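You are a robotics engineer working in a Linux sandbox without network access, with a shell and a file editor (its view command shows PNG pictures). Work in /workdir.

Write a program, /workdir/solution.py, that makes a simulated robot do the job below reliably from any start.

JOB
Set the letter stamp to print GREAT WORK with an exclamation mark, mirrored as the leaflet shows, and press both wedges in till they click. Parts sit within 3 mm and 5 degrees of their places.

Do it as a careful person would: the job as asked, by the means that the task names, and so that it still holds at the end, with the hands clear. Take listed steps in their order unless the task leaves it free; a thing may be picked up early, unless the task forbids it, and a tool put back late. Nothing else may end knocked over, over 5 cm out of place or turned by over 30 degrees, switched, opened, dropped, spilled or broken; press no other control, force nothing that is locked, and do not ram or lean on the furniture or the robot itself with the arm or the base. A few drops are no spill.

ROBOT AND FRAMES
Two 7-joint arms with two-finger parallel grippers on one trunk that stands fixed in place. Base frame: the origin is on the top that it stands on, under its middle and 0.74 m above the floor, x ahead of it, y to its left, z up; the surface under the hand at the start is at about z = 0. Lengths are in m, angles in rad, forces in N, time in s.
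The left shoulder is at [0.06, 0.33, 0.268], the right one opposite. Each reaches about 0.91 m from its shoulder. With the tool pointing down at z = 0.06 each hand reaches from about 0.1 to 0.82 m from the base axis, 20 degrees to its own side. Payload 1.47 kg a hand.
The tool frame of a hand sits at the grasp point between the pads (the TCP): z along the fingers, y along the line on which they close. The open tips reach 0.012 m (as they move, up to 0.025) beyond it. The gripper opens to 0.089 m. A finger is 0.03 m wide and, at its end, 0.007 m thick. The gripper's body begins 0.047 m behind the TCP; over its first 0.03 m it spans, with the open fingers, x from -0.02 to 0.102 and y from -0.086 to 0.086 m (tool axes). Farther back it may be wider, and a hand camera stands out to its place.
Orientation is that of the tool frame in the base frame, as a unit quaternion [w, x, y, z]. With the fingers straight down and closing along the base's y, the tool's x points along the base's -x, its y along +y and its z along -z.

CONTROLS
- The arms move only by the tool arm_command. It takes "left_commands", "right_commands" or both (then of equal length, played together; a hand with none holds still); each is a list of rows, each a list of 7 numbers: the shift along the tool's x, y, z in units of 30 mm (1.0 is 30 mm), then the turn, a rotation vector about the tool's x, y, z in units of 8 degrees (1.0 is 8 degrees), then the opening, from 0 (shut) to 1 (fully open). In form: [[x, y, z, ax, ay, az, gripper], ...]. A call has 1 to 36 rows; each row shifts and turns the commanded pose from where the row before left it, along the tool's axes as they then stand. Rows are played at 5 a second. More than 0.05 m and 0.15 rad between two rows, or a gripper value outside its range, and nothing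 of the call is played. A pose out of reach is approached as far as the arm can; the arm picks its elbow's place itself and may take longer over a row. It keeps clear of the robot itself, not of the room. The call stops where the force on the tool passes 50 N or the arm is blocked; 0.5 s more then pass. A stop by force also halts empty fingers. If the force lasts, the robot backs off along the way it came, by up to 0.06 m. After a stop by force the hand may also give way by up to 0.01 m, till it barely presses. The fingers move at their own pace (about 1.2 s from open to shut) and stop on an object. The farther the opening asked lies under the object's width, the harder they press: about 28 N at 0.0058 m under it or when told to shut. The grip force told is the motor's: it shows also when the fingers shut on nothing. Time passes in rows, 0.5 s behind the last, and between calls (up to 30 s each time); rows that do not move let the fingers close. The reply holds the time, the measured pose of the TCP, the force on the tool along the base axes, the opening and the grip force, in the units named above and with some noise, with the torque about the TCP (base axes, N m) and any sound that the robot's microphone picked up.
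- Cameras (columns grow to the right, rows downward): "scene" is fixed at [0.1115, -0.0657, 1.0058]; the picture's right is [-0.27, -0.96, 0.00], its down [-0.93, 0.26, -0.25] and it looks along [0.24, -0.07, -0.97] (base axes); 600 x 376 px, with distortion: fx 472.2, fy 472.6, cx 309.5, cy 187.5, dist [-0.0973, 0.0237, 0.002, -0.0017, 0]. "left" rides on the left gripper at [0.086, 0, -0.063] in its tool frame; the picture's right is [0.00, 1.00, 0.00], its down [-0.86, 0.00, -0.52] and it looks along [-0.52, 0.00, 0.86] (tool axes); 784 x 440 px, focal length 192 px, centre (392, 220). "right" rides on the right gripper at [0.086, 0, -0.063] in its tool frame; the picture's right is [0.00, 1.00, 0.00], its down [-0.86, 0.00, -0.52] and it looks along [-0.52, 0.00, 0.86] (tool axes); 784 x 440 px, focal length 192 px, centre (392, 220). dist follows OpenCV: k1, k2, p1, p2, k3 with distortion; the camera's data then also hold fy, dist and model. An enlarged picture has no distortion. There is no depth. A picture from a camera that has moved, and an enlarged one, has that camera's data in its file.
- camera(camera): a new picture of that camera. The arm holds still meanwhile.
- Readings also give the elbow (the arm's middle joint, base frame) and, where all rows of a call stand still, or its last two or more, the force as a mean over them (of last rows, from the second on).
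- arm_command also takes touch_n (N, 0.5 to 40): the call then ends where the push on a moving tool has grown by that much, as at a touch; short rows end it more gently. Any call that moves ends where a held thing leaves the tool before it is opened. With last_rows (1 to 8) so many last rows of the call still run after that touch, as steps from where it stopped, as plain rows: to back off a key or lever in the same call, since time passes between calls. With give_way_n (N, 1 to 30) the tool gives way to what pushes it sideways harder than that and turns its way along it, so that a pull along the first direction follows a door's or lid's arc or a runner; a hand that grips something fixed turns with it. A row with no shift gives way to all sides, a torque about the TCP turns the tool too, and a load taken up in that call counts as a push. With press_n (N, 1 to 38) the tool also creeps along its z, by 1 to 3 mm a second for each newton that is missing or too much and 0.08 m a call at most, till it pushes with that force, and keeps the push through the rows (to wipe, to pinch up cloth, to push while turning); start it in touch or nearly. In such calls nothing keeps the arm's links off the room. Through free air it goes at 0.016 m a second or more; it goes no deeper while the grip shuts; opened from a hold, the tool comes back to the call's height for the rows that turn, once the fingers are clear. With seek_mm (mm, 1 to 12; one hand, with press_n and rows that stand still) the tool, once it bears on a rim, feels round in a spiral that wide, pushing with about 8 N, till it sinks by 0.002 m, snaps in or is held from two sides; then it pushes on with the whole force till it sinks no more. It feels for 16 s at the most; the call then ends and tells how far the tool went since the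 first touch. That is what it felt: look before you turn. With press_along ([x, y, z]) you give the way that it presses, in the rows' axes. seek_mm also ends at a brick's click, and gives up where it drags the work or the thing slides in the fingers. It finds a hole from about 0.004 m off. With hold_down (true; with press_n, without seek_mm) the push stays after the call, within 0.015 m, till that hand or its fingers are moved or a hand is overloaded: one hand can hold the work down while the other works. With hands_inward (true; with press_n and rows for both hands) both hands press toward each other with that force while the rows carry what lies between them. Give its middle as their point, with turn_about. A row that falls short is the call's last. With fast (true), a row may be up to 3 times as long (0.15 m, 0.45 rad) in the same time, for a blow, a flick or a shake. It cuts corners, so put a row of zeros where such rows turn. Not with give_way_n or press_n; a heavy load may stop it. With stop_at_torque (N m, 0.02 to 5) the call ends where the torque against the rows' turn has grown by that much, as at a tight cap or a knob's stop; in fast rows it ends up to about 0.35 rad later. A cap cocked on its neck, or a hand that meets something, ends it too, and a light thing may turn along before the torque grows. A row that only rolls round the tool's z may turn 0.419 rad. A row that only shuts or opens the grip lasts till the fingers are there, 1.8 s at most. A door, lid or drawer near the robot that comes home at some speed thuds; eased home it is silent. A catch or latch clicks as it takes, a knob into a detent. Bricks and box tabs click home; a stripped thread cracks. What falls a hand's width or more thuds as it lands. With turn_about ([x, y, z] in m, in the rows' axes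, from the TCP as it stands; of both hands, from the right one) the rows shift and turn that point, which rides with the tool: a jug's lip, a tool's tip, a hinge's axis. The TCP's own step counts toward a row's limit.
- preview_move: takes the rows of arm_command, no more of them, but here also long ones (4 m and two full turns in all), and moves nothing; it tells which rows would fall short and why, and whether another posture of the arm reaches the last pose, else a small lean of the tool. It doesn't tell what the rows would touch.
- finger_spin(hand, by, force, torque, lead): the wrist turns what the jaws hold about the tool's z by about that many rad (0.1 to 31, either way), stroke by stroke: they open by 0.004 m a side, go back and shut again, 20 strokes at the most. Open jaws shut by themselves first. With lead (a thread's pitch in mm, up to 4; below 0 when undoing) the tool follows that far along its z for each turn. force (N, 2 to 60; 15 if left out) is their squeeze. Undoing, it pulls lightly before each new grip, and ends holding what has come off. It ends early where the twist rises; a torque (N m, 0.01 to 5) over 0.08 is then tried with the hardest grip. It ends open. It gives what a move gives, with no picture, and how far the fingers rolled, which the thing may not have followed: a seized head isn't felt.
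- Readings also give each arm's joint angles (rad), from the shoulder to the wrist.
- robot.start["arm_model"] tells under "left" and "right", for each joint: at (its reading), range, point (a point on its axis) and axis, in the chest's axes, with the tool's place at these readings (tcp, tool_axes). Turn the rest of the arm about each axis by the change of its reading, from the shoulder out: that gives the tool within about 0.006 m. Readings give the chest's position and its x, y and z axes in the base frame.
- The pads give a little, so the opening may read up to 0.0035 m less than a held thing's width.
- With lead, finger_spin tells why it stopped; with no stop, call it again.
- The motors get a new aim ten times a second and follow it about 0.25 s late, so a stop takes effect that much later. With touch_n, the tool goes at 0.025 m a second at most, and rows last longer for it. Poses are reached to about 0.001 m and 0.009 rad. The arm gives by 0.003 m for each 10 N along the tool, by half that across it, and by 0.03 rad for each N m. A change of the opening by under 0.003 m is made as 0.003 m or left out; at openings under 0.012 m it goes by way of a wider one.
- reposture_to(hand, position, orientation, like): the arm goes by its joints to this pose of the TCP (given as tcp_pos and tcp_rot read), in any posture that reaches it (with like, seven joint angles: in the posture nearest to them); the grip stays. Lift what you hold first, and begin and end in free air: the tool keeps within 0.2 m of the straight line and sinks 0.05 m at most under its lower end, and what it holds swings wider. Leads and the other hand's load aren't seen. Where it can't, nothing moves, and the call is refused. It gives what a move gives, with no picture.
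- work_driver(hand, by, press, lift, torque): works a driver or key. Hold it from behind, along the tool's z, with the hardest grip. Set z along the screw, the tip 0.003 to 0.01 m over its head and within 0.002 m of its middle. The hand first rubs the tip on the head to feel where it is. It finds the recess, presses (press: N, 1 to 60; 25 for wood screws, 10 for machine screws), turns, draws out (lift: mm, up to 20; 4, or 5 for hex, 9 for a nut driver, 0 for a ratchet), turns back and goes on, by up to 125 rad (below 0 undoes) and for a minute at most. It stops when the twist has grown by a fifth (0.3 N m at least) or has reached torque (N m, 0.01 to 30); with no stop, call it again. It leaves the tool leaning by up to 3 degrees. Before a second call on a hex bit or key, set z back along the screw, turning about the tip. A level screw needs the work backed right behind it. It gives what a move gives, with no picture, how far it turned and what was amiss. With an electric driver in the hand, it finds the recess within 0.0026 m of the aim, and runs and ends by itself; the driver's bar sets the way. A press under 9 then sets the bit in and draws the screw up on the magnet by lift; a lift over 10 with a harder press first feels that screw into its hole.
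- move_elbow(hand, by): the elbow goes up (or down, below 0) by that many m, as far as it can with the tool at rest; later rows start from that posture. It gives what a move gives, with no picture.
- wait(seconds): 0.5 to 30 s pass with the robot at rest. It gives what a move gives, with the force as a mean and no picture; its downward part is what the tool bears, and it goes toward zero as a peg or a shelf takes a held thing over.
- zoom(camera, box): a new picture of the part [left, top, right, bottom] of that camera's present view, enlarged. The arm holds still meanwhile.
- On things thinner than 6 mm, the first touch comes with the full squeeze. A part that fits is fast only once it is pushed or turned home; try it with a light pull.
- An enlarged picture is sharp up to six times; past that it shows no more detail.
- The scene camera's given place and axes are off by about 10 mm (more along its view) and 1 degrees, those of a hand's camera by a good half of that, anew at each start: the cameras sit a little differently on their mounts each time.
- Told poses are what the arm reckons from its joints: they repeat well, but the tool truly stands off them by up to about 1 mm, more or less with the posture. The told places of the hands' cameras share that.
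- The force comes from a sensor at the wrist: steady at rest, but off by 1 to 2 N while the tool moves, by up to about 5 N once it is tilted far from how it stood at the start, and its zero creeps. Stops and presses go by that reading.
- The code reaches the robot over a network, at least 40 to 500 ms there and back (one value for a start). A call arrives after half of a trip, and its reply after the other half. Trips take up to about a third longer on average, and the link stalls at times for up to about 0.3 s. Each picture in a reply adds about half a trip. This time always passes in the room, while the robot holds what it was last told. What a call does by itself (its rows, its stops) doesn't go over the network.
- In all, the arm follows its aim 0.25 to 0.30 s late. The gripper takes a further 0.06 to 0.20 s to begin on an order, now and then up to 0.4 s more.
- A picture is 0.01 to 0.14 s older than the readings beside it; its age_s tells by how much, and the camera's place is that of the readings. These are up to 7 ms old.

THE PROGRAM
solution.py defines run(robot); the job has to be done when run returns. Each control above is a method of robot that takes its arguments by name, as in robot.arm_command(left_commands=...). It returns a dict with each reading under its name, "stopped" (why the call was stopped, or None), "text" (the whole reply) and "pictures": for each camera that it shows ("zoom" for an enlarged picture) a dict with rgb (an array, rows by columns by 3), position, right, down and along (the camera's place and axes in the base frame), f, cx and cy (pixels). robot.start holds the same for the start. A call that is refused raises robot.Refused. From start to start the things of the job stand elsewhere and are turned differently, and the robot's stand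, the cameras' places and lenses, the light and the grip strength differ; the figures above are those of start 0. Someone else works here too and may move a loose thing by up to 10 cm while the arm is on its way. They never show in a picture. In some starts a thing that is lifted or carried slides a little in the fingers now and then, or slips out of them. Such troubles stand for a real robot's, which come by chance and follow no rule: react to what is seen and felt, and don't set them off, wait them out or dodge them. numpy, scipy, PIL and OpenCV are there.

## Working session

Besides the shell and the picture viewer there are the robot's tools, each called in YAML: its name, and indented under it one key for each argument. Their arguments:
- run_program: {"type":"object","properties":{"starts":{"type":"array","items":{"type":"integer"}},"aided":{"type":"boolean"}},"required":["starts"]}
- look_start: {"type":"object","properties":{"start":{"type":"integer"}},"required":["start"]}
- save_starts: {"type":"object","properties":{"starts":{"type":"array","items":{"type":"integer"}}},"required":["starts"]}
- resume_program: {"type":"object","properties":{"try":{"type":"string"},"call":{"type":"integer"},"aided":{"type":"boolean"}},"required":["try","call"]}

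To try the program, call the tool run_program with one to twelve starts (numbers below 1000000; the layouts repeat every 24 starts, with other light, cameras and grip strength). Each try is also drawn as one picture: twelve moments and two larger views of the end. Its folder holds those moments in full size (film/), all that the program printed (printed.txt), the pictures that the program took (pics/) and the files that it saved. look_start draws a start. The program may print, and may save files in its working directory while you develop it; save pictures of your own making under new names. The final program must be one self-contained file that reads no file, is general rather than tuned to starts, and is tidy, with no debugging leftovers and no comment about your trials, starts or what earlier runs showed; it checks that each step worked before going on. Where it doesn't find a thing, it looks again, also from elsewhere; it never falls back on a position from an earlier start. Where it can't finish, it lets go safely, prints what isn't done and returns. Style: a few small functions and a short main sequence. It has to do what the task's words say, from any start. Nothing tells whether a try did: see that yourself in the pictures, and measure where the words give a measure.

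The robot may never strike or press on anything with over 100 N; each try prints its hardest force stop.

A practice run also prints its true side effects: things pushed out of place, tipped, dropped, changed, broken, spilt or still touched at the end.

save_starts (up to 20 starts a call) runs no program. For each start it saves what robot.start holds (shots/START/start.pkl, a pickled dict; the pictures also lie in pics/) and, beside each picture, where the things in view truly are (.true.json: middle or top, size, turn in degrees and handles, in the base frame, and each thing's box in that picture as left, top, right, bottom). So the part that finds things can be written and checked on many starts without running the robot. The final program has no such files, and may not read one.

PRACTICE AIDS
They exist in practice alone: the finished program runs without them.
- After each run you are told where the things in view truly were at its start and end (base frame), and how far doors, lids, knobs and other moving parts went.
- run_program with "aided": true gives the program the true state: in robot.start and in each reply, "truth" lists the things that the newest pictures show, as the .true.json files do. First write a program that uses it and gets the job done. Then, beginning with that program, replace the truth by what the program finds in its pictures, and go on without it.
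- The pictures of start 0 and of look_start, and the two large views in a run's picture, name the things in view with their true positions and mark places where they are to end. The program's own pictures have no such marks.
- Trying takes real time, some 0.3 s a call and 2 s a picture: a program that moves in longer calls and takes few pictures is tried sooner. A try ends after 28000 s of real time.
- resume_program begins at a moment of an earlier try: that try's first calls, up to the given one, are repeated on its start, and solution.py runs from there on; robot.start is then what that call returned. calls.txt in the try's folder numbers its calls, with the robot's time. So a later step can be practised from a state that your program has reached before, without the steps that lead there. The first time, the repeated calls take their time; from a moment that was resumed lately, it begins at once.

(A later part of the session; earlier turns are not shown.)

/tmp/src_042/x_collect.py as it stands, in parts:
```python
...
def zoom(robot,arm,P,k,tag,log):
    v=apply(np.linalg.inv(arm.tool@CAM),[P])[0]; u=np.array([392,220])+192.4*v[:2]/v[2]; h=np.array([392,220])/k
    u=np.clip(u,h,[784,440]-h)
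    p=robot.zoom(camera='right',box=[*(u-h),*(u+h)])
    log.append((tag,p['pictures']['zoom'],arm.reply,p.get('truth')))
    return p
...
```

View /workdir/runs/044_start132/film.png

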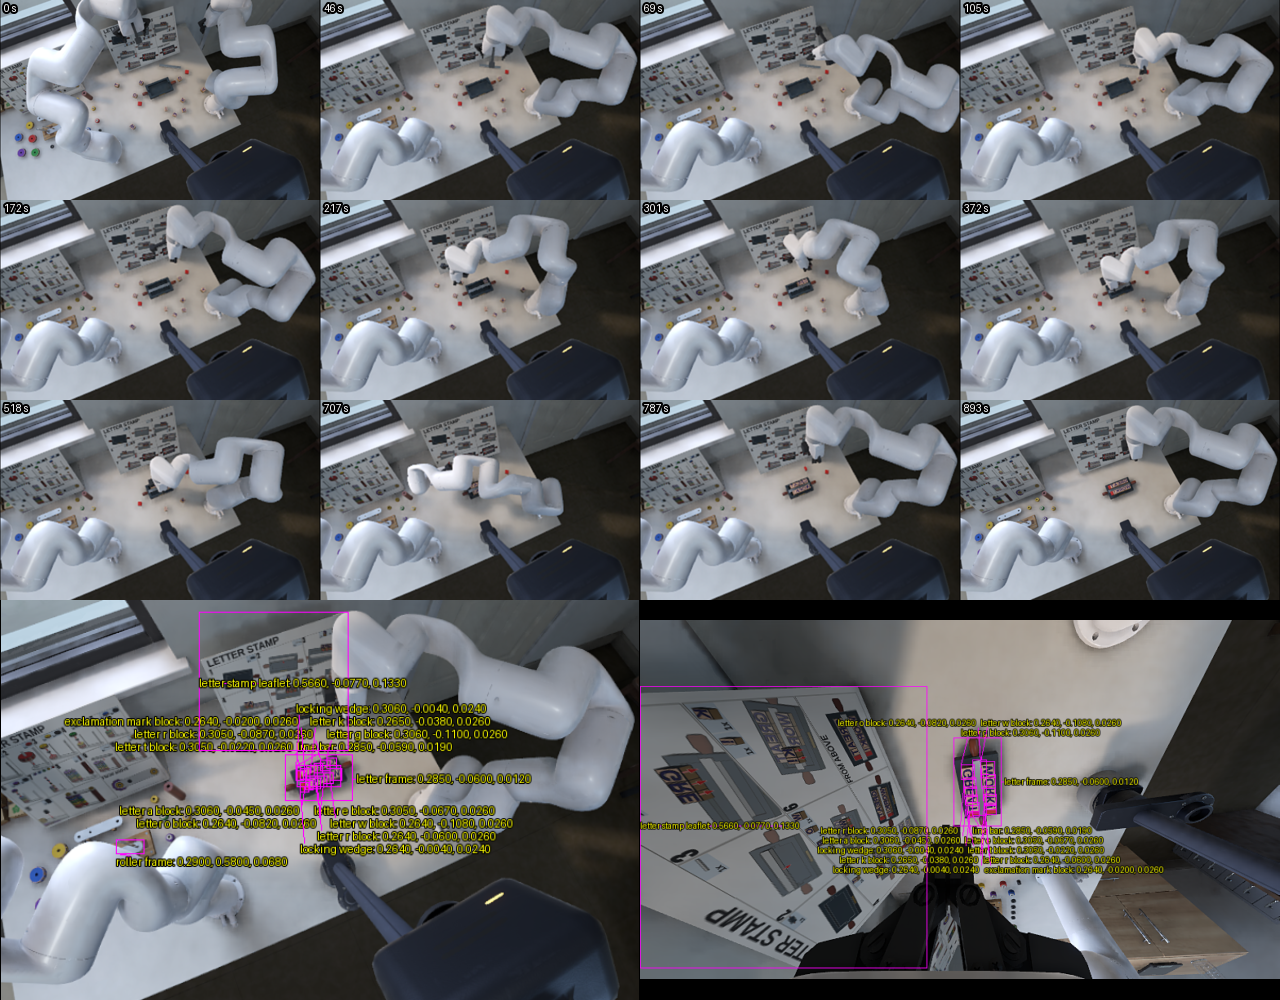

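run_program:
  starts: [144,145,146,147,148,149,150,151,152,153,154,155]
  aided: false

```text
start 144: the program ran to its end; ended at 692 s after 421 calls; force stops 0; side effects: none; picture: runs/045_start144/film.png
truly, at the start (base frame, m): line bar middle [0.452, 0.019, 0.007], turned 84.0 degrees; letter g block middle [0.476, -0.198, 0.014], turned -30.0 degrees; letter r block middle [0.128, -0.094, 0.014], turned -123.0 degrees; letter e block middle [0.278, -0.25, 0.014], turned -177.0 degrees; letter a block middle [0.411, -0.203, 0.014], turned 104.0 degrees; letter t block middle [0.245, 0.053, 0.014], turned -126.0 degrees; letter w block middle [0.192, -0.191, 0.014], turned -43.0 degrees; letter o block middle [0.229, -0.068, 0.014], turned -94.0 degrees; letter r block middle [0.212, -0.31, 0.014], turned 26.0 degrees; letter k block middle [0.402, -0.422, 0.014], turned 172.0 degrees; exclamation mark block middle [0.23, -0.014, 0.014], turned -63.0 degrees; locking wedge middle [0.35, 0.204, 0.007], turned 139.0 degrees; locking wedge middle [0.396, -0.34, 0.007], turned -130.0 degrees; letter frame middle [0.335, -0.11, 0.012], turned -90.0 degrees; letter stamp leaflet middle [0.614, -0.146, 0.133], turned -88.0 degrees
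truly, at the end (base frame, m): line bar middle [0.335, -0.11, 0.019], turned -90.0 degrees; letter g block middle [0.356, -0.161, 0.026], turned -90.0 degrees; letter r block middle [0.355, -0.138, 0.026], turned -90.0 degrees; letter e block middle [0.356, -0.118, 0.026], turned -90.0 degrees; letter a block middle [0.356, -0.096, 0.026], turned -90.0 degrees; letter t block middle [0.356, -0.073, 0.026], turned -90.0 degrees; letter w block middle [0.314, -0.159, 0.026], turned -90.0 degrees; letter o block middle [0.314, -0.133, 0.026], turned 90.0 degrees; letter r block middle [0.314, -0.111, 0.026], turned -90.0 degrees; letter k block middle [0.314, -0.09, 0.026], turned -90.0 degrees; exclamation mark block middle [0.314, -0.07, 0.026], turned -90.0 degrees; locking wedge middle [0.314, -0.055, 0.024], turned 90.0 degrees; locking wedge middle [0.355, -0.055, 0.024], turned 90.0 degrees; letter frame middle [0.335, -0.11, 0.012], turned -90.0 degrees; letter stamp leaflet middle [0.614, -0.146, 0.133], turned -88.0 degrees; roller frame middle [0.34, 0.53, 0.068], turned -90.0 degrees

start 145: the program ran to its end; ended at 747 s after 420 calls; force stops 0; side effects: none; picture: runs/045_start145/film.png
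truly, at the start (base frame, m): line bar middle [0.434, -0.102, 0.007], turned 94.0 degrees; letter g block middle [0.37, -0.199, 0.014], turned 157.0 degrees; letter r block middle [0.193, -0.102, 0.014], turned -59.0 degrees; letter e block middle [0.399, -0.324, 0.014], turned 131.0 degrees; letter a block middle [0.298, -0.006, 0.014], turned -172.0 degrees; letter t block middle [0.185, -0.155, 0.014], turned -159.0 degrees; letter w block middle [0.129, 0.042, 0.014], turned -173.0 degrees; letter o block middle [0.276, 0.051, 0.014], turned 45.0 degrees; letter r block middle [0.463, -0.41, 0.014], turned -162.0 degrees; letter k block middle [0.305, -0.335, 0.014], turned -48.0 degrees; exclamation mark block middle [0.376, -0.017, 0.014], turned -57.0 degrees; locking wedge middle [0.049, 0.064, 0.007], turned -90.0 degrees; locking wedge middle [0.114, -0.163, 0.007], turned -111.0 degrees; letter stamp leaflet middle [0.561, -0.155, 0.133], turned -89.0 degrees; letter frame middle [0.285, -0.16, 0.012], turned -90.0 degrees; wooden grip middle [0.395, 0.255, 0.048], turned -90.0 degrees
truly, at the end (base frame, m): line bar middle [0.285, -0.16, 0.019], turned -90.0 degrees; letter g block middle [0.306, -0.209, 0.026], turned -90.0 degrees; letter r block middle [0.306, -0.187, 0.026], turned -90.0 degrees; letter e block middle [0.306, -0.166, 0.026], turned -90.0 degrees; letter a block middle [0.306, -0.145, 0.026], turned -90.0 degrees; letter t block middle [0.306, -0.122, 0.026], turned -90.0 degrees; letter w block middle [0.264, -0.208, 0.026], turned -90.0 degrees; letter o block middle [0.265, -0.181, 0.026], turned -90.0 degrees; letter r block middle [0.265, -0.159, 0.026], turned -90.0 degrees; letter k block middle [0.264, -0.138, 0.026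], turned -90.0 degrees; exclamation mark block middle [0.265, -0.119, 0.026], turned -90.0 degrees; locking wedge middle [0.264, -0.104, 0.024], turned 90.0 degrees; locking wedge middle [0.306, -0.104, 0.024], turned 90.0 degrees; letter frame middle [0.285, -0.16, 0.012], turned -90.0 degrees; letter stamp leaflet middle [0.561, -0.155, 0.133], turned -89.0 degrees; red picture wheel middle [0.29, 0.655, 0.006], turned -90.0 degrees
Trying again: the fingers did not get hold of the wedge.

start 146: the program ran to its end; ended at 757 s after 433 calls; force stops 0; side effects: none; picture: runs/045_start146/film.png
truly, at the start (base frame, m): line bar middle [0.416, 0.081, 0.007], turned 57.0 degrees; letter g block middle [0.272, -0.377, 0.014], turned -154.0 degrees; letter r block middle [0.241, -0.198, 0.014], turned 31.0 degrees; letter e block middle [0.337, -0.324, 0.014], turned -49.0 degrees; letter a block middle [0.235, -0.309, 0.014], turned 140.0 degrees; letter t block middle [0.285, 0.067, 0.014], turned -72.0 degrees; letter w block middle [0.21, 0.09, 0.014], turned -66.0 degrees; letter o block middle [0.2, 0.15, 0.014], turned -49.0 degrees; letter r block middle [0.12, -0.22, 0.014], turned 141.0 degrees; letter k block middle [0.234, -0.058, 0.014], turned -113.0 degrees; exclamation mark block middle [0.284, -0.259, 0.014], turned -88.0 degrees; locking wedge middle [0.244, -0.148, 0.007], turned -66.0 degrees; locking wedge middle [0.15, -0.124, 0.007], turned 10.0 degrees; letter stamp leaflet middle [0.609, -0.11, 0.133], turned -90.0 degrees; letter frame middle [0.335, -0.11, 0.012], turned -90.0 degrees; wooden grip middle [0.445, 0.305, 0.048], turned -90.0 degrees
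truly, at the end (base frame, m): line bar middle [0.335, -0.11, 0.019], turned -90.0 degrees; letter g block middle [0.356, -0.16, 0.026], turned -90.0 degrees; letter r block middle [0.356, -0.137, 0.026], turned -90.0 degrees; letter e block middle [0.355, -0.117, 0.026], turned -90.0 degrees; letter a block middle [0.356, -0.096, 0.026], turned -90.0 degrees; letter t block middle [0.356, -0.073, 0.026], turned -90.0 degrees; letter w block middle [0.314, -0.158, 0.026], turned -91.0 degrees; letter o block middle [0.314, -0.132, 0.026], turned -90.0 degrees; letter r block middle [0.314, -0.11, 0.026], turned -90.0 degrees; letter k block middle [0.314, -0.089, 0.026], turned -90.0 degrees; exclamation mark block middle [0.314, -0.07, 0.026], turned -90.0 degrees; locking wedge middle [0.356, -0.055, 0.024], turned 90.0 degrees; locking wedge middle [0.314, -0.055, 0.024], turned 90.0 degrees; letter frame middle [0.335, -0.11, 0.012], turned -90.0 degrees; letter stamp leaflet middle [0.609, -0.11, 0.133], turned -90.0 degrees; roller frame middle [0.34, 0.53, 0.068], turned -90.0 degrees

start 147: the program ran to its end; ended at 659 s after 428 calls; force stops 0; side effects: none; picture: runs/045_start147/film.png
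truly, at the start (base frame, m): line bar middle [0.361, 0.147, 0.007], turned 173.0 degrees; letter g block middle [0.41, 0.074, 0.014], turned 63.0 degrees; letter r block middle [0.097, 0.081, 0.014], turned -28.0 degrees; letter e block middle [0.167, -0.2, 0.014], turned -122.0 degrees; letter a block middle [0.387, -0.033, 0.014], turned -67.0 degrees; letter t block middle [0.254, 0.221, 0.014], turned 22.0 degrees; letter w block middle [0.309, -0.259, 0.014], turned 121.0 degrees; letter o block middle [0.366, -0.182, 0.014], turned -56.0 degrees; letter r block middle [0.171, -0.093, 0.014], turned 73.0 degrees; letter k block middle [0.24, -0.28, 0.014], turned -35.0 degrees; exclamation mark block middle [0.199, -0.142, 0.014], turned 36.0 degrees; locking wedge middle [0.168, 0.03, 0.007], turned -150.0 degrees; locking wedge middle [0.273, -0.395, 0.007], turned 39.0 degrees; letter stamp leaflet middle [0.57, -0.052, 0.133], turned -91.0 degrees; letter frame middle [0.285, -0.06, 0.012], turned -90.0 degrees; wooden grip middle [0.395, 0.355, 0.048], turned -90.0 degrees
truly, at the end (base frame, m): line bar middle [0.285, -0.06, 0.019], turned -90.0 degrees; letter g block middle [0.306, -0.109, 0.026], turned -90.0 degrees; letter r block middle [0.264, -0.061, 0.026], turned -90.0 degrees; letter e block middle [0.305, -0.067, 0.026], turned -90.0 degrees; letter a block middle [0.305, -0.045, 0.026], turned -90.0 degrees; letter t block middle [0.306, -0.022, 0.026], turned -90.0 degrees; letter w block middle [0.265, -0.109, 0.026], turned -90.0 degrees; letter o block middle [0.264, -0.083, 0.026], turned -90.0 degrees; letter r block middle [0.306, -0.087, 0.026], turned -90.0 degrees; letter k block middle [0.264, -0.038, 0.026], turned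 -90.0 degrees; exclamation mark block middle [0.264, -0.02, 0.026], turned -90.0 degrees; locking wedge middle [0.306, -0.004, 0.024], turned 90.0 degrees; locking wedge middle [0.264, -0.004, 0.024], turned 90.0 degrees; letter frame middle [0.285, -0.06, 0.012], turned -90.0 degrees; letter stamp leaflet middle [0.57, -0.052, 0.133], turned -91.0 degrees; roller stamp leaflet middle [0.558, 0.58, 0.133], turned -90.0 degrees
Trying again: the bar lies otherwise than expected.

start 148: the program ran to its end; ended at 832 s after 485 calls; force stops 0; side effects: none; picture: runs/045_start148/film.png
truly, at the start (base frame, m): line bar middle [0.214, -0.291, 0.007], turned 56.0 degrees; letter g block middle [0.547, -0.404, 0.014], turned -107.0 degrees; letter r block middle [0.405, 0.154, 0.014], turned -102.0 degrees; letter e block middle [0.266, -0.383, 0.014], turned 68.0 degrees; letter a block middle [0.358, 0.042, 0.014], turned 140.0 degrees; letter t block middle [0.355, 0.101, 0.014], turned -109.0 degrees; letter w block middle [0.259, -0.078, 0.014], turned 63.0 degrees; letter o block middle [0.233, -0.002, 0.014], turned 77.0 degrees; letter r block middle [0.2, -0.063, 0.014], turned 96.0 degrees; letter k block middle [0.244, -0.437, 0.014], turned -16.0 degrees; exclamation mark block middle [0.233, 0.092, 0.014], turned 91.0 degrees; locking wedge middle [0.275, 0.118, 0.007], turned 16.0 degrees; locking wedge middle [0.378, -0.382, 0.007], turned -40.0 degrees; letter stamp leaflet middle [0.603, -0.154, 0.133], turned -91.0 degrees; letter frame middle [0.335, -0.11, 0.012], turned -90.0 degrees; wooden grip middle [0.445, 0.305, 0.048], turned -90.0 degrees
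truly, at the end (base frame, m): line bar middle [0.335, -0.11, 0.019], turned 90.0 degrees; letter g block middle [0.356, -0.16, 0.026], turned -90.0 degrees; letter r block middle [0.314, -0.11, 0.026], turned -90.0 degrees; letter e block middle [0.355, -0.116, 0.026], turned -90.0 degrees; letter a block middle [0.356, -0.095, 0.026], turned -91.0 degrees; letter t block middle [0.356, -0.072, 0.026], turned -91.0 degrees; letter w block middle [0.314, -0.157, 0.026], turned -90.0 degrees; letter o block middle [0.314, -0.132, 0.026], turned -90.0 degrees; letter r block middle [0.355, -0.137, 0.026], turned -90.0 degrees; letter k block middle [0.314, -0.088, 0.026], turned -90.0 degrees; exclamation mark block middle [0.314, -0.069, 0.026], turned -90.0 degrees; locking wedge middle [0.355, -0.054, 0.024], turned 90.0 degrees; locking wedge middle [0.314, -0.054, 0.024], turned 91.0 degrees; letter frame middle [0.335, -0.11, 0.012], turned -90.0 degrees; letter stamp leaflet middle [0.603, -0.154, 0.133], turned -91.0 degrees
Trying again: the bar is not where it was.

start 149: the program ran to its end; ended at 731 s after 492 calls; force stops 0; side effects: none; picture: runs/045_start149/film.png
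truly, at the start (base frame, m): line bar middle [0.339, -0.008, 0.007], turned -19.0 degrees; letter g block middle [0.451, -0.476, 0.014], turned 1.0 degrees; letter r block middle [0.569, -0.087, 0.014], turned -152.0 degrees; letter a block middle [0.138, -0.113, 0.014], turned -173.0 degrees; letter t block middle [0.142, -0.199, 0.014], turned 34.0 degrees; letter w block middle [0.363, -0.562, 0.014], turned 100.0 degrees; letter o block middle [0.468, -0.207, 0.014], turned 139.0 degrees; letter r block middle [0.533, -0.621, 0.014], turned 127.0 degrees; letter k block middle [0.259, -0.424, 0.014], turned 55.0 degrees; exclamation mark block middle [0.374, -0.168, 0.014], turned 28.0 degrees; locking wedge middle [0.233, -0.199, 0.007], turned 40.0 degrees; locking wedge middle [0.457, -0.333, 0.007], turned 99.0 degrees; wooden grip middle [0.445, 0.105, 0.048], turned -90.0 degrees; yellow ink roller middle [0.37, 0.105, 0.01], turned -90.0 degrees; green ink roller middle [0.4, 0.17, 0.01], turned -90.0 degrees; knurled nut middle [0.465, 0.185, 0.006], turned -90.0 degrees
truly, at the end (base frame, m): line bar middle [0.335, -0.31, 0.019], turned -90.0 degrees; letter g block middle [0.355, -0.361, 0.026], turned -90.0 degrees; letter r block middle [0.356, -0.337, 0.026], turned -90.0 degrees; letter e block middle [0.356, -0.316, 0.026], turned -90.0 degrees; letter a block middle [0.356, -0.294, 0.026], turned -90.0 degrees; letter t block middle [0.356, -0.272, 0.026], turned -90.0 degrees; letter w block middle [0.314, -0.359, 0.026], turned -90.0 degrees; letter o block middle [0.314, -0.333, 0.026], turned 90.0 degrees; letter r block middle [0.314, -0.31, 0.026], turned -90.0 degrees; letter k block middle [0.314, -0.288, 0.026], turned -90.0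 degrees; exclamation mark block middle [0.314, -0.269, 0.026], turned -90.0 degrees; locking wedge middle [0.315, -0.254, 0.024], turned 90.0 degrees; locking wedge middle [0.356, -0.254, 0.024], turned 90.0 degrees; letter frame middle [0.335, -0.31, 0.012], turned -90.0 degrees; wooden grip middle [0.445, 0.105, 0.048], turned -90.0 degrees; red ink roller middle [0.29, 0.105, 0.01], turned -90.0 degrees
Trying again: the bar lies otherwise than expected.
Trying again: the wedge slipped out.

start 150: the program ran to its end; ended at 735 s after 459 calls; force stops 0; side effects: none; picture: runs/045_start150/film.png
truly, at the start (base frame, m): line bar middle [0.44, 0.074, 0.007], turned -154.0 degrees; letter g block middle [0.183, -0.299, 0.014], turned 32.0 degrees; letter r block middle [0.241, -0.135, 0.014], turned 148.0 degrees; letter e block middle [0.395, -0.358, 0.014], turned 37.0 degrees; letter a block middle [0.472, -0.088, 0.014], turned 53.0 degrees; letter t block middle [0.329, -0.053, 0.014], turned -78.0 degrees; letter w block middle [0.124, -0.215, 0.014], turned -13.0 degrees; letter o block middle [0.372, -0.003, 0.014], turned -68.0 degrees; letter r block middle [0.268, -0.007, 0.014], turned -151.0 degrees; letter k block middle [0.258, -0.455, 0.014], turned -150.0 degrees; exclamation mark block middle [0.184, -0.107, 0.014], turned 35.0 degrees; locking wedge middle [0.429, -0.282, 0.007], turned -72.0 degrees; locking wedge middle [0.259, -0.363, 0.007], turned 38.0 degrees; letter frame middle [0.335, -0.21, 0.012], turned -90.0 degrees; letter stamp leaflet middle [0.62, -0.205, 0.133], turned -90.0 degrees; wooden grip middle [0.445, 0.205, 0.048], turned -90.0 degrees
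truly, at the end (base frame, m): line bar middle [0.335, -0.21, 0.019], turned -90.0 degrees; letter g block middle [0.356, -0.259, 0.026], turned -90.0 degrees; letter r block middle [0.356, -0.237, 0.026], turned -90.0 degrees; letter e block middle [0.356, -0.216, 0.026], turned -90.0 degrees; letter a block middle [0.355, -0.194, 0.026], turned -90.0 degrees; letter t block middle [0.356, -0.172, 0.026], turned -90.0 degrees; letter w block middle [0.314, -0.257, 0.026], turned -90.0 degrees; letter o block middle [0.314, -0.232, 0.026], turned 90.0 degrees; letter r block middle [0.314, -0.21, 0.026], turned -90.0 degrees; letter k block middle [0.314, -0.188, 0.026], turned -90.0 degrees; exclamation mark block middle [0.314, -0.169, 0.026], turned -90.0 degrees; locking wedge middle [0.356, -0.154, 0.024], turned 90.0 degrees; locking wedge middle [0.314, -0.155, 0.024], turned 90.0 degrees; letter frame middle [0.335, -0.21, 0.012], turned -90.0 degrees; letter stamp leaflet middle [0.62, -0.205, 0.133], turned -90.0 degrees; wooden grip middle [0.445, 0.205, 0.048], turned -90.0 degrees
Trying again: the bar is not where it was.

start 151: the program ran to its end; ended at 830 s after 574 calls; force stops 0; side effects: none; picture: runs/045_start151/film.png
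truly, at the start (base frame, m): line bar middle [0.315, 0.131, 0.007], turned 146.0 degrees; letter g block middle [0.132, 0.049, 0.014], turned 53.0 degrees; letter r block middle [0.382, -0.053, 0.014], turned -138.0 degrees; letter e block middle [0.541, -0.304, 0.014], turned 29.0 degrees; letter a block middle [0.129, 0.099, 0.014], turned 5.0 degrees; letter t block middle [0.199, -0.057, 0.014], turned -144.0 degrees; letter w block middle [0.225, -0.314, 0.014], turned 32.0 degrees; letter o block middle [0.37, 0.017, 0.014], turned 110.0 degrees; letter r block middle [0.043, -0.181, 0.014], turned 27.0 degrees; letter k block middle [0.17, -0.224, 0.014], turned 127.0 degrees; exclamation mark block middle [0.413, -0.109, 0.014], turned -149.0 degrees; locking wedge middle [0.131, -0.139, 0.007], turned -98.0 degrees; locking wedge middle [0.387, -0.236, 0.007], turned 117.0 degrees; letter stamp leaflet middle [0.56, -0.038, 0.133], turned -90.0 degrees; letter frame middle [0.285, -0.06, 0.012], turned -90.0 degrees
truly, at the end (base frame, m): line bar middle [0.285, -0.06, 0.019], turned -90.0 degrees; letter g block middle [0.305, -0.111, 0.026], turned -90.0 degrees; letter r block middle [0.306, -0.088, 0.026], turned -90.0 degrees; letter e block middle [0.306, -0.068, 0.026], turned -90.0 degrees; letter a block middle [0.306, -0.045, 0.026], turned -91.0 degrees; letter t block middle [0.306, -0.023, 0.026], turned -91.0 degrees; letter w block middle [0.264, -0.108, 0.026], turned -90.0 degrees; letter o block middle [0.265, -0.083, 0.026], turned 90.0 degrees; letter r block middle [0.264, -0.061, 0.026], turned -90.0 degrees; letter k block middle [0.264, -0.039, 0.026], turned -90.0 degrees; exclamation mark block middle [0.264, -0.021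, 0.026], turned -90.0 degrees; locking wedge middle [0.306, -0.004, 0.024], turned 90.0 degrees; locking wedge middle [0.264, -0.004, 0.024], turned 89.0 degrees; letter frame middle [0.285, -0.06, 0.012], turned -90.0 degrees; letter stamp leaflet middle [0.56, -0.038, 0.133], turned -90.0 degrees; roller frame middle [0.29, 0.58, 0.068], turned -90.0 degrees
Trying again: the bar lies otherwise than expected.
Trying again: the E slipped out.
Trying again: the fingers did not get hold of the T.
Trying again: the wedge lies otherwise than expected.
Trying again: the wedge lies otherwise than expected.

start 152: the program ran to its end; ended at 587 s after 415 calls; force stops 0; side effects: none; picture: runs/045_start152/film.png
truly, at the start (base frame, m): line bar middle [0.195, -0.244, 0.007], turned 104.0 degrees; letter g block middle [0.359, -0.293, 0.014], turned 74.0 degrees; letter r block middle [0.189, 0.047, 0.014], turned -77.0 degrees; letter e block middle [0.366, -0.222, 0.014], turned 47.0 degrees; letter a block middle [0.297, -0.367, 0.014], turned -96.0 degrees; letter t block middle [0.259, 0.084, 0.014], turned 85.0 degrees; letter w block middle [0.422, -0.016, 0.014], turned -49.0 degrees; letter o block middle [0.184, -0.079, 0.014], turned -57.0 degrees; letter r block middle [0.13, -0.227, 0.014], turned 22.0 degrees; letter k block middle [0.29, -0.28, 0.014], turned -77.0 degrees; exclamation mark block middle [0.28, 0.225, 0.014], turned 127.0 degrees; locking wedge middle [0.368, -0.115, 0.007], turned 50.0 degrees; locking wedge middle [0.276, -0.207, 0.007], turned -143.0 degrees; letter stamp leaflet middle [0.563, -0.064, 0.133], turned -90.0 degrees; letter frame middle [0.285, -0.06, 0.012], turned -90.0 degrees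; wooden grip middle [0.395, 0.355, 0.048], turned -90.0 degrees
truly, at the end (base frame, m): line bar middle [0.285, -0.06, 0.019], turned -90.0 degrees; letter g block middle [0.306, -0.11, 0.026], turned -91.0 degrees; letter r block middle [0.306, -0.087, 0.026], turned -90.0 degrees; letter e block middle [0.306, -0.066, 0.026], turned -90.0 degrees; letter a block middle [0.306, -0.045, 0.026], turned -90.0 degrees; letter t block middle [0.306, -0.022, 0.026], turned -90.0 degrees; letter w block middle [0.264, -0.109, 0.026], turned -90.0 degrees; letter o block middle [0.265, -0.083, 0.026], turned 90.0 degrees; letter r block middle [0.264, -0.061, 0.026], turned -90.0 degrees; letter k block middle [0.264, -0.04, 0.026], turned -90.0 degrees; exclamation mark block middle [0.264, -0.021, 0.026], turned -90.0 degrees; locking wedge middle [0.306, -0.004, 0.024], turned 90.0 degrees; locking wedge middle [0.264, -0.004, 0.024], turned 90.0 degrees; letter frame middle [0.285, -0.06, 0.012], turned -90.0 degrees; letter stamp leaflet middle [0.563, -0.064, 0.133], turned -90.0 degrees; roller stamp leaflet middle [0.558, 0.58, 0.133], turned -90.0 degrees

start 153: the program ran to its end; ended at 662 s after 415 calls; force stops 0; side effects: none; picture: runs/045_start153/film.png
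truly, at the start (base frame, m): line bar middle [0.133, -0.098, 0.007], turned 20.0 degrees; letter g block middle [0.268, -0.278, 0.014], turned 88.0 degrees; letter r block middle [0.424, 0.019, 0.014], turned -69.0 degrees; letter e block middle [0.34, -0.29, 0.014], turned 19.0 degrees; letter a block middle [0.452, -0.288, 0.014], turned -96.0 degrees; letter t block middle [0.367, 0.08, 0.014], turned -68.0 degrees; letter w block middle [0.386, -0.384, 0.014], turned 10.0 degrees; letter o block middle [0.103, 0.104, 0.014], turned -56.0 degrees; letter r block middle [0.253, -0.185, 0.014], turned -30.0 degrees; letter k block middle [0.169, -0.236, 0.014], turned 143.0 degrees; exclamation mark block middle [0.459, 0.179, 0.014], turned 2.0 degrees; locking wedge middle [0.232, -0.009, 0.007], turned 154.0 degrees; locking wedge middle [0.47, -0.352, 0.007], turned 155.0 degrees; letter stamp leaflet middle [0.617, -0.08, 0.133], turned -88.0 degrees; letter frame middle [0.335, -0.11, 0.012], turned -90.0 degrees; wooden grip middle [0.445, 0.305, 0.048], turned -90.0 degrees
truly, at the end (base frame, m): line bar middle [0.335, -0.11, 0.019], turned -90.0 degrees; letter g block middle [0.355, -0.159, 0.026], turned -90.0 degrees; letter r block middle [0.314, -0.11, 0.026], turned -90.0 degrees; letter e block middle [0.356, -0.116, 0.026], turned -90.0 degrees; letter a block middle [0.356, -0.095, 0.026], turned -90.0 degrees; letter t block middle [0.356, -0.072, 0.026], turned -90.0 degrees; letter w block middle [0.314, -0.158, 0.026], turned -90.0 degrees; letter o block middle [0.314, -0.132, 0.026], turned 90.0 degrees; letter r block middle [0.355, -0.137, 0.026], turned -91.0 degrees; letter k block middle [0.314, -0.088, 0.026], turned -90.0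 degrees; exclamation mark block middle [0.314, -0.069, 0.026], turned -90.0 degrees; locking wedge middle [0.355, -0.055, 0.024], turned 90.0 degrees; locking wedge middle [0.314, -0.055, 0.024], turned 90.0 degrees; letter frame middle [0.335, -0.11, 0.012], turned -90.0 degrees; letter stamp leaflet middle [0.617, -0.08, 0.133], turned -88.0 degrees; roller frame middle [0.34, 0.53, 0.068], turned -90.0 degrees

start 154: the program ran to its end; ended at 616 s after 416 calls; force stops 0; side effects: none; picture: runs/045_start154/film.png
truly, at the start (base frame, m): line bar middle [0.414, 0.182, 0.007], turned 95.0 degrees; letter g block middle [0.502, -0.368, 0.014], turned -160.0 degrees; letter r block middle [0.116, -0.049, 0.014], turned 34.0 degrees; letter e block middle [0.345, -0.202, 0.014], turned 63.0 degrees; letter a block middle [0.18, -0.16, 0.014], turned 20.0 degrees; letter t block middle [0.361, 0.21, 0.014], turned 4.0 degrees; letter w block middle [0.143, -0.207, 0.014], turned 166.0 degrees; letter o block middle [0.173, 0.145, 0.014], turned 56.0 degrees; letter r block middle [0.24, -0.207, 0.014], turned -174.0 degrees; letter k block middle [0.297, -0.353, 0.014], turned -178.0 degrees; exclamation mark block middle [0.183, -0.102, 0.014], turned -174.0 degrees; locking wedge middle [0.257, 0.088, 0.007], turned -96.0 degrees; locking wedge middle [0.432, 0.035, 0.007], turned -167.0 degrees; letter stamp leaflet middle [0.567, -0.078, 0.133], turned -89.0 degrees; letter frame middle [0.285, -0.06, 0.012], turned -90.0 degrees; wooden grip middle [0.395, 0.355, 0.048], turned -90.0 degrees
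truly, at the end (base frame, m): line bar middle [0.285, -0.06, 0.019], turned -90.0 degrees; letter g block middle [0.306, -0.109, 0.026], turned -90.0 degrees; letter r block middle [0.264, -0.061, 0.026], turned -90.0 degrees; letter e block middle [0.306, -0.066, 0.026], turned -90.0 degrees; letter a block middle [0.306, -0.045, 0.026], turned -90.0 degrees; letter t block middle [0.306, -0.022, 0.026], turned -90.0 degrees; letter w block middle [0.265, -0.109, 0.026], turned -90.0 degrees; letter o block middle [0.264, -0.083, 0.026], turned -90.0 degrees; letter r block middle [0.306, -0.086, 0.026], turned -90.0 degrees; letter k block middle [0.265, -0.039, 0.026], turned -90.0 degrees; exclamation mark block middle [0.265, -0.019, 0.026], turned -90.0 degrees; locking wedge middle [0.306, -0.005, 0.024], turned 90.0 degrees; locking wedge middle [0.264, -0.005, 0.024], turned 90.0 degrees; letter frame middle [0.285, -0.06, 0.012], turned -90.0 degrees; letter stamp leaflet middle [0.567, -0.078, 0.133], turned -89.0 degrees; roller frame middle [0.29, 0.58, 0.068], turned -90.0 degrees

start 155: the program ran to its end; ended at 574 s after 410 calls; force stops 0; side effects: none; picture: runs/045_start155/film.png
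truly, at the start (base frame, m): line bar middle [0.451, -0.213, 0.007], turned -93.0 degrees; letter g block middle [0.202, -0.448, 0.014], turned -138.0 degrees; letter r block middle [0.427, -0.439, 0.014], turned 154.0 degrees; letter e block middle [0.17, -0.193, 0.014], turned -97.0 degrees; letter a block middle [0.312, -0.079, 0.014], turned 99.0 degrees; letter t block middle [0.249, -0.144, 0.014], turned -86.0 degrees; letter w block middle [0.333, -0.558, 0.014], turned 165.0 degrees; letter o block middle [0.36, -0.071, 0.014], turned 76.0 degrees; letter r block middle [0.261, -0.442, 0.014], turned 82.0 degrees; letter k block middle [0.244, -0.197, 0.014], turned 34.0 degrees; exclamation mark block middle [0.295, -0.486, 0.014], turned -101.0 degrees; locking wedge middle [0.423, -0.039, 0.007], turned -99.0 degrees; locking wedge middle [0.318, -0.441, 0.007], turned 123.0 degrees; letter stamp leaflet middle [0.599, -0.162, 0.133], turned -91.0 degrees; wooden grip middle [0.445, 0.155, 0.048], turned -90.0 degrees; letter frame middle [0.335, -0.26, 0.012], turned -90.0 degrees
truly, at the end (base frame, m): line bar middle [0.335, -0.26, 0.019], turned -90.0 degrees; letter g block middle [0.356, -0.311, 0.026], turned -90.0 degrees; letter r block middle [0.314, -0.26, 0.026], turned -90.0 degrees; letter e block middle [0.355, -0.268, 0.026], turned -90.0 degrees; letter a block middle [0.356, -0.246, 0.026], turned -90.0 degrees; letter t block middle [0.356, -0.223, 0.026], turned -91.0 degrees; letter w block middle [0.315, -0.308, 0.026], turned -90.0 degrees; letter o block middle [0.314, -0.283, 0.026], turned 90.0 degrees; letter r block middle [0.356, -0.288, 0.026], turned -90.0 degrees; letter k block middle [0.314, -0.239, 0.026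], turned -90.0 degrees; exclamation mark block middle [0.315, -0.219, 0.026], turned -90.0 degrees; locking wedge middle [0.314, -0.205, 0.024], turned 90.0 degrees; locking wedge middle [0.356, -0.205, 0.024], turned 89.0 degrees; letter frame middle [0.335, -0.26, 0.012], turned -90.0 degrees; letter stamp leaflet middle [0.599, -0.162, 0.133], turned -91.0 degrees; wooden grip middle [0.445, 0.155, 0.048], turned -90.0 degrees
```

```bash
cd /workdir && grep -l "Not done" runs/04[45]_start*/printed.txt; for s in 144 145 148 149 151; do echo "== $s"; cat runs/045_start$s/printed.txt; ls runs/045_start$s/pics | grep png | tail -4; done; for d in runs/04[45]_start*; do echo -n "$d clicks: "; grep -ci click $d/calls.txt; done; tail -5 runs/045_start144/calls.txt | cut -c1-250
```

```text
== 144
441_zoom.png
449_zoom.png
450_zoom.png
459_zoom.png
== 145
Trying again: the fingers did not get hold of the wedge.
444_zoom.png
452_zoom.png
453_zoom.png
461_zoom.png
== 148
Trying again: the bar is not where it was.
507_zoom.png
514_zoom.png
515_zoom.png
524_zoom.png
== 149
Trying again: the bar lies otherwise than expected.
Trying again: the wedge slipped out.
516_zoom.png
523_zoom.png
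524_zoom.png
533_zoom.png
== 151
Trying again: the bar lies otherwise than expected.
Trying again: the E slipped out.
Trying again: the fingers did not get hold of the T.
Trying again: the wedge lies otherwise than expected.
Trying again: the wedge lies otherwise than expected.
600_zoom.png
607_zoom.png
608_zoom.png
617_zoom.png
runs/044_start132 clicks: 0
runs/044_start133 clicks: 0
runs/044_start134 clicks: 0
runs/044_start135 clicks: 0
runs/044_start136 clicks: 0
runs/044_start137 clicks: 0
runs/044_start138 clicks: 0
runs/044_start139 clicks: 0
runs/044_start140 clicks: 0
runs/044_start141 clicks: 0
runs/044_start142 clicks: 0
runs/044_start143 clicks: 0
runs/045_start144 clicks: 0
runs/045_start145 clicks: 0
runs/045_start146 clicks: 0
runs/045_start147 clicks: 0
runs/045_start148 clicks: 0
runs/045_start149 clicks: 0
runs/045_start150 clicks: 0
runs/045_start151 clicks: 0
runs/045_start152 clicks: 0
runs/045_start153 clicks: 0
runs/045_start154 clicks: 0
runs/045_start155 clicks: 0
417 686.4 s arm_command
418 688.6 s arm_command
419 688.9 s preview_move
420 691.2 s arm_command
421 692.2 s reposture_to
```

View /workdir/runs/045_start151/film.png

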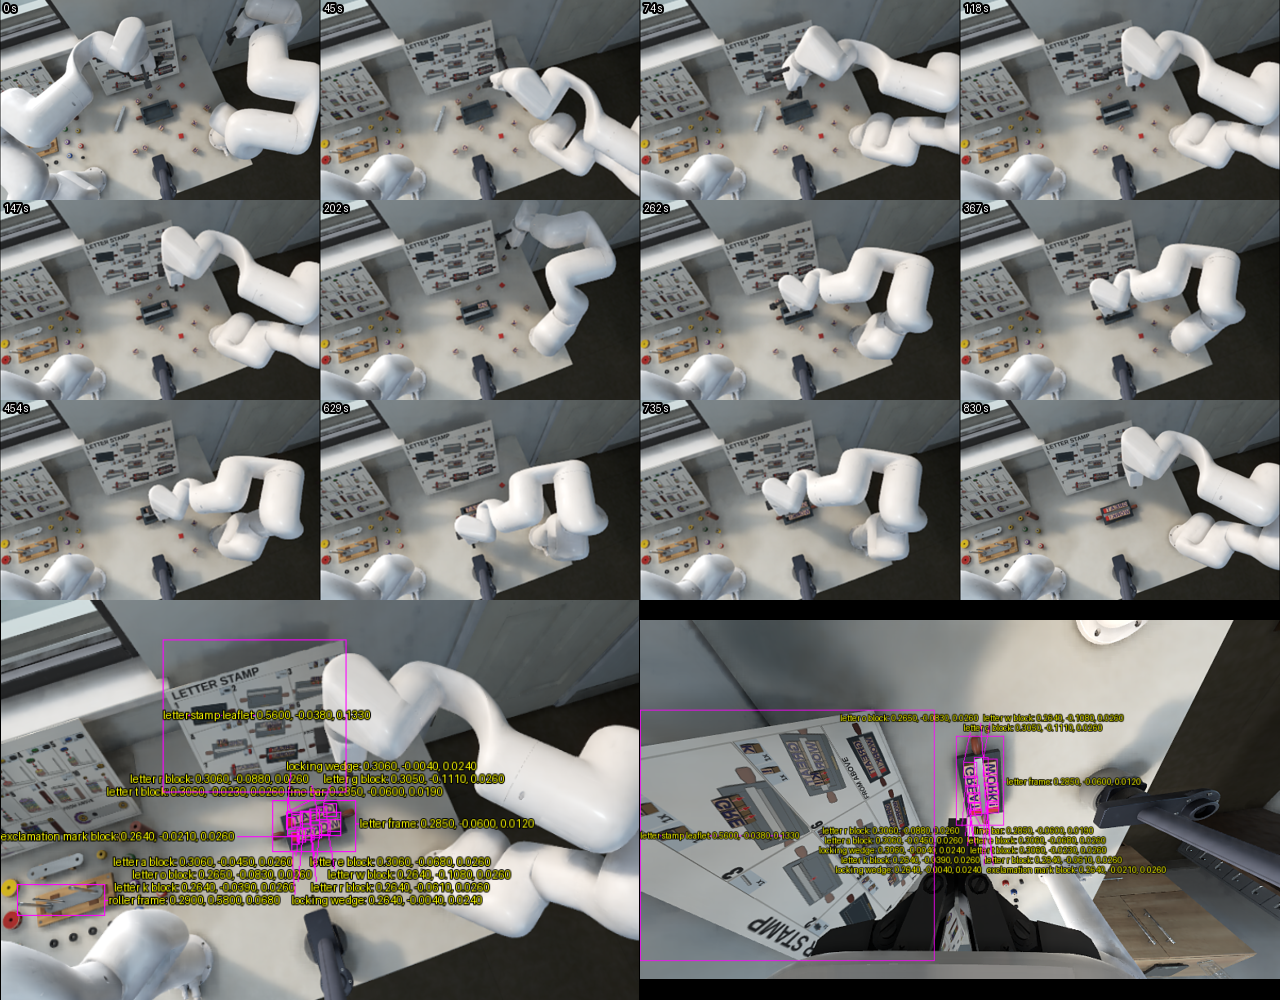

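```bash
cd /workdir && grep -n -i "click" solution.py && python - <<'E'
from PIL import Image
import glob
ims=[]
for s in (144,145,149,151):
    f=sorted(glob.glob(f'runs/045_start{s}/pics/*zoom.png'))[-1]
    im=Image.open(f).convert('RGB'); print(f,im.size); ims.append(im)
w=640
ims=[i.resize((w,int(i.height*w/i.width))) for i in ims]
h=max(i.height for i in ims)
M=Image.new('RGB',(2*w,2*h))
for k,i in enumerate(ims): M.paste(i,((k%2)*w,(k//2)*h))
M.save('/tmp/final_closeups.png')
E
```

```text
395:        self.robot, self.chain, self.opening, self.clicks = robot, Chain(robot.start), FULL_OPENING, 0
402:        self.clicks += any(sound in reply['text'].partition('heard')[2] for sound in ('snap', 'click'))
1407:def press_wedge(bench, slot, clicks):
1408:    """Press on the wedge with the shut fingertips, harder and harder, till one more click has been heard."""
1416:        if not arm.move(raised(top, -depth), speed=2 * CREEP) or arm.clicks > clicks:
1419:    return arm.clicks > clicks
1475:            slot, clicks = bench.wanted[0], bench.arm.clicks
1477:            if slot.kind == 'wedge' and not any(press_wedge(bench, slot, clicks) for _ in range(3)):
1478:                print('Not done: a wedge is in its place but did not click.')
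runs/045_start144/pics/459_zoom.png (784, 440)
runs/045_start145/pics/461_zoom.png (784, 440)
runs/045_start149/pics/533_zoom.png (784, 440)
runs/045_start151/pics/617_zoom.png (784, 440)
```

View /tmp/final_closeups.png

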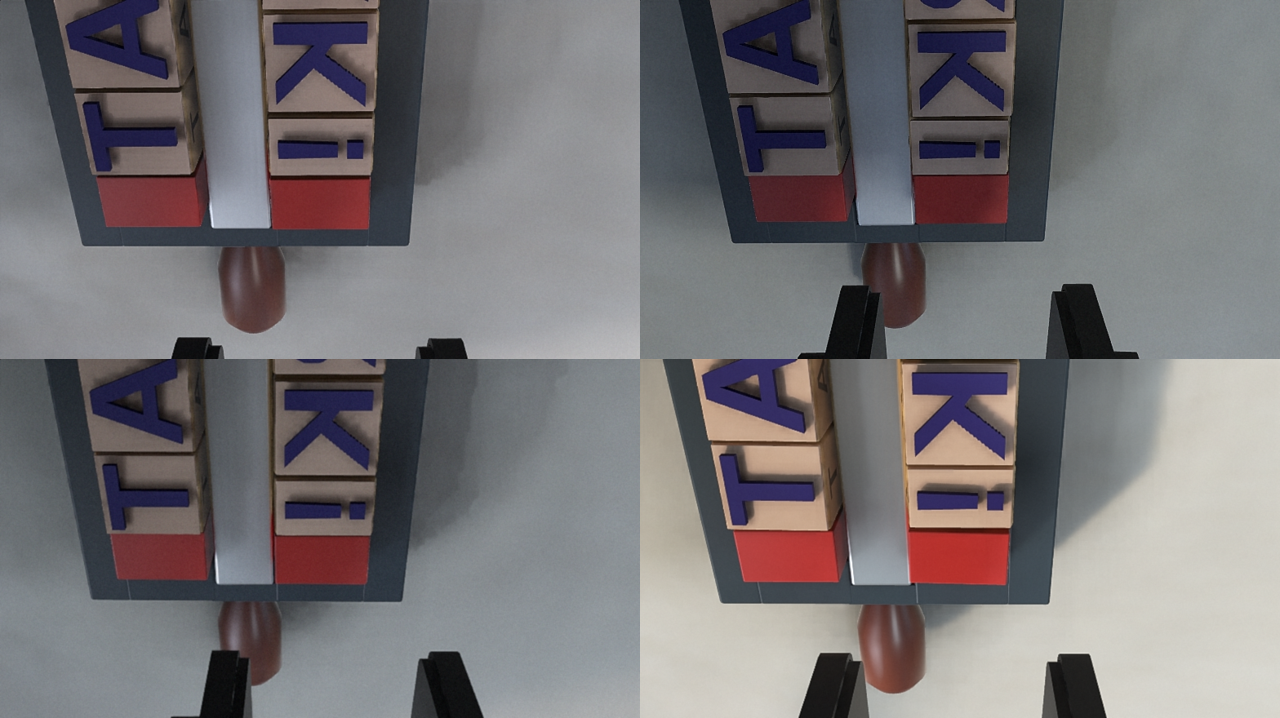

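```bash
cd /workdir && ls . src && grep -n -i "symm\|half turn\|either way\|'O'" solution.py | head -40; sed -n 1,140p solution.py
```

```text
.:
build.sh
chk.py
dat.py
ed.py
glyph0.pkl
glyph1.pkl
he0.npy
kin.py
lg.sh
lib0.py
m0.txt
mk.sh
mkres.py
mock.py
mont.py
mounts.pkl
off.py
ov.py
pics
r21_0.pkl
r21_1.pkl
recdata.py
rp.py
runs
shots
solution.py
src
start0
t1.py
t10.py
t11.py
t12.py
t13.py
t14.py
t15.py
t16.py
t17.py
t2.py
t20.py
t21.py
t22.py
t23.py
t24.py
t25.py
t26.py
t3.py
t30.py
t31.py
t32.py
t33.py
t34.py
t35.py
t4.py
t40.py
t41.py
t42.py
t43.py
t44.py
t45.py
t46.py
t5.py
t6.py
t7.py
t8.py
t9.py
truth.py
v
vis0.py

src:
a_geometry.py
b_kit.py
c_arm.py
d_vision.py
e_parts.py
f_plan.py
g_bench.py
h_handle.py
x_collect.py
x_debug.py
x_drag.py
x_drop.py
x_inject.py
x_leaf.py
x_near.py
x_pull.py
x_resume.py
x_shift.py
x_slip.py
132:WIDTHS = {'G': 24, 'R': 21, 'E': 19, 'A': 24, 'T': 21, 'W': 28, 'O': 23, 'K': 22, '!': 15, 'wedge': 14}
135:SYMMETRIC = ('O', 'bar', 'wedge')                 # these look and work the same after half a turn
146:    'O': ['1.5 9.4 -1.5 9.4 -4.1 8.7 -6.2 7.5 -7.2 6.5 -8.6 4.1 -9.2 1.5 -9.2 -1.5 -8.4 -4.4 -7.3 -6.3 -5.3 -8.1 '
226:        flip = self.kind in SYMMETRIC and np.trace(self.pose[:3, :2].T @ other[:3, :2]) < 0
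"""Set the letter stamp to GREAT WORK! and lock both lines with their wedges.

The right hand does the job with its own camera; the left one is parked.  Lengths are in mm and
angles in degrees.  A pose is a 4x4 matrix in the base frame.  A stop is a pose of the tool written
as (x, y, z, yaw, pitch): yaw is the heading of the camera's side, a positive pitch lowers that side.
"""
from collections import Counter, namedtuple
from functools import lru_cache
from itertools import islice, product
from operator import itemgetter

import cv2
import numpy as np
from numpy.linalg import inv
from scipy import ndimage
from scipy.spatial.transform import Rotation

SHOULDER = np.array([60, -330, 268])


class Trouble(Exception):
    """A step did not work."""


class Missing(Trouble):
    """The frame or a part is not to be seen, so the table has to be looked over anew."""


# ---------------------------------------------------------------------------------------- geometry

def pose(x=0, y=0, z=0, yaw=0, pitch=0, roll=0):
    """The pose with this place and these angles; arrays give an array of poses."""
    values = np.stack(np.broadcast_arrays(x, y, z, yaw, pitch, roll), -1).astype(float)
    flat = values.reshape(-1, 6)
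    out = np.tile(np.eye(4), (len(flat), 1, 1))
    out[:, :3, :3] = Rotation.from_euler('ZYX', flat[:, 3:], degrees=True).as_matrix()
    out[:, :3, 3] = flat[:, :3]
    return out.reshape(values.shape[:-1] + (4, 4))


def compose(rotation, place):
    out = np.eye(4)
    out[:3, :3], out[:3, 3] = rotation.as_matrix(), place
    return out


def apply(matrix, points):
    return np.asarray(points, float) @ np.swapaxes(matrix[..., :3, :3], -1, -2) + matrix[..., None, :3, 3]


def place_of(matrix):
    return matrix[..., :3, 3]


def yaw_of(matrix):
    return np.degrees(np.arctan2(matrix[..., 1, 0], matrix[..., 0, 0]))


def apart(first, second):
    """The distance and the angle between two poses."""
    step = inv(first) @ second
    return np.linalg.norm(place_of(step)), np.degrees(Rotation.from_matrix(step[:3, :3]).magnitude())


def flat_distance(first, second):
    return np.linalg.norm(first[..., :2] - second[..., :2], axis=-1)


def inside(points, area):
    """Which points lie over the area, given by its lowest and highest x, y."""
    return ((points[..., :2] > area[0]) & (points[..., :2] < area[1])).all(-1)


def wrap(angle, period=360):
    return (angle + period / 2) % period - period / 2


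def tool_pose(stops):
    return pose(*np.moveaxis(np.asarray(stops, float), -1, 0), roll=180)


def bearing(place):
    x, y = np.moveaxis(np.asarray(place)[..., :2] - SHOULDER[:2], -1, 0)
    return np.degrees(np.arctan2(y, x))


def stop_of(tool):
    """The stop of a tool pose; the yaw is written so that the wrist never turns through its end stop."""
    ahead = bearing(place_of(tool))
    angles = np.stack([ahead + wrap(yaw_of(tool) - ahead), -np.degrees(np.arcsin(tool[..., 2, 0]))], -1)
    return np.concatenate([place_of(tool), angles], -1)


def swung(stop, place):
    """The stop taken to another place, with the wrist left as it is."""
    return np.array([*place, stop[3] + bearing(place) - bearing(stop), stop[4]])


def raised(stop, by):
    return stop + np.array([0, 0, by, 0, 0])


def steps_along(stops, shift, turn):
    """Fill in between the stops (of one route or of many) so that no step is longer than given."""
    stops = np.asarray(stops, float)
    legs = [stops[..., :1, :]]
    for k in range(stops.shape[-2] - 1):
        start, way = stops[..., k:k + 1, :], np.diff(stops[..., k:k + 2, :], axis=-2)
        count = int(np.ceil(max(np.linalg.norm(way[..., :3], axis=-1).max() / shift,
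                                np.linalg.norm(way[..., 3:], axis=-1).max() / turn, 1e-9)))
        legs.append(start + way * np.arange(1, count + 1)[:, None] / count)
    return np.concatenate(legs, -2)


def clearance(centres, radii, boxes):
    """How far the balls (..., n, 3) stay from the boxes, each given as (pose, half size, padding)."""
    least = np.full(centres.shape[:-2], np.inf)
    for where, half, padding in boxes:
        outside = np.maximum(np.abs((centres - place_of(where)) @ where[:3, :3]) - half, 0)
        gaps = np.sqrt(np.einsum('...i,...i', outside, outside)) - radii - padding
        least = np.minimum(least, gaps.min(-1))
    return least


# ----------------------------------------------------------------------------------------- the kit
# The x of the frame and of each part runs along the lines of type, y toward the letters' heads.

POCKET, NOTCH = np.array([125.9, 66.4]), 17
FLOOR, RIM, BAR_TOP, TYPE_TOP = 12, 22.1, 26, 39  # heights in the frame
RELIEF = 2                                        # how far a letter stands out of its block
LINES = ('GREAT', 'WORK!')
WIDTHS = {'G': 24, 'R': 21, 'E': 19, 'A': 24, 'T': 21, 'W': 28, 'O': 23, 'K': 22, '!': 15, 'wedge': 14}
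SIZES = {**{kind: (width - 0.6, 23.4, 25) for kind, width in WIDTHS.items()},
         'wedge': (13.4, 23.4, 23.4), 'bar': (138.6, 15.5, 13.8), 'frame': (153.2, 89.9, RIM)}
SYMMETRIC = ('O', 'bar', 'wedge')                 # these look and work the same after half a turn
GLYPHS = {                                        # outlines as seen on the blocks; holes run clockwise
    'G': ['-3.3 9.2 -6.4 7.8 -7.8 6.3 -8.6 4.5 -5 3.6 -3.5 5.4 -2 6.2 .8 6.3 2.7 5.6 4.1 4.4 4.9 2.4 5.1 -1.7 '
          '4.1 -4.3 3.2 -5.4 1 -6.5 -1.6 -6.5 -3.9 -5.9 -5.2 -5 -5.2 -2.3 -1 -2.3 -1 .5 -8.9 .5 -8.9 -6.4 -5.9 -8.4 '
          '-2.1 -9.4 2.3 -9.3 4.2 -8.7 6.2 -7.4 7.5 -6.1 8.4 -3.9 8.9 -1.3 8.9 2.3 7.6 5.8 5.6 7.8 3.2 9 .8 9.4'],
    'R': ['-6.2 7.7 -7.3 5.4 -7.4 2 -5.9 -.3 -3.5 -1.7 -8.4 -9.4 -4.1 -9.4 .2 -2.3 4.5 -2.3 4.5 -9.4 8.4 -9.4 '
```

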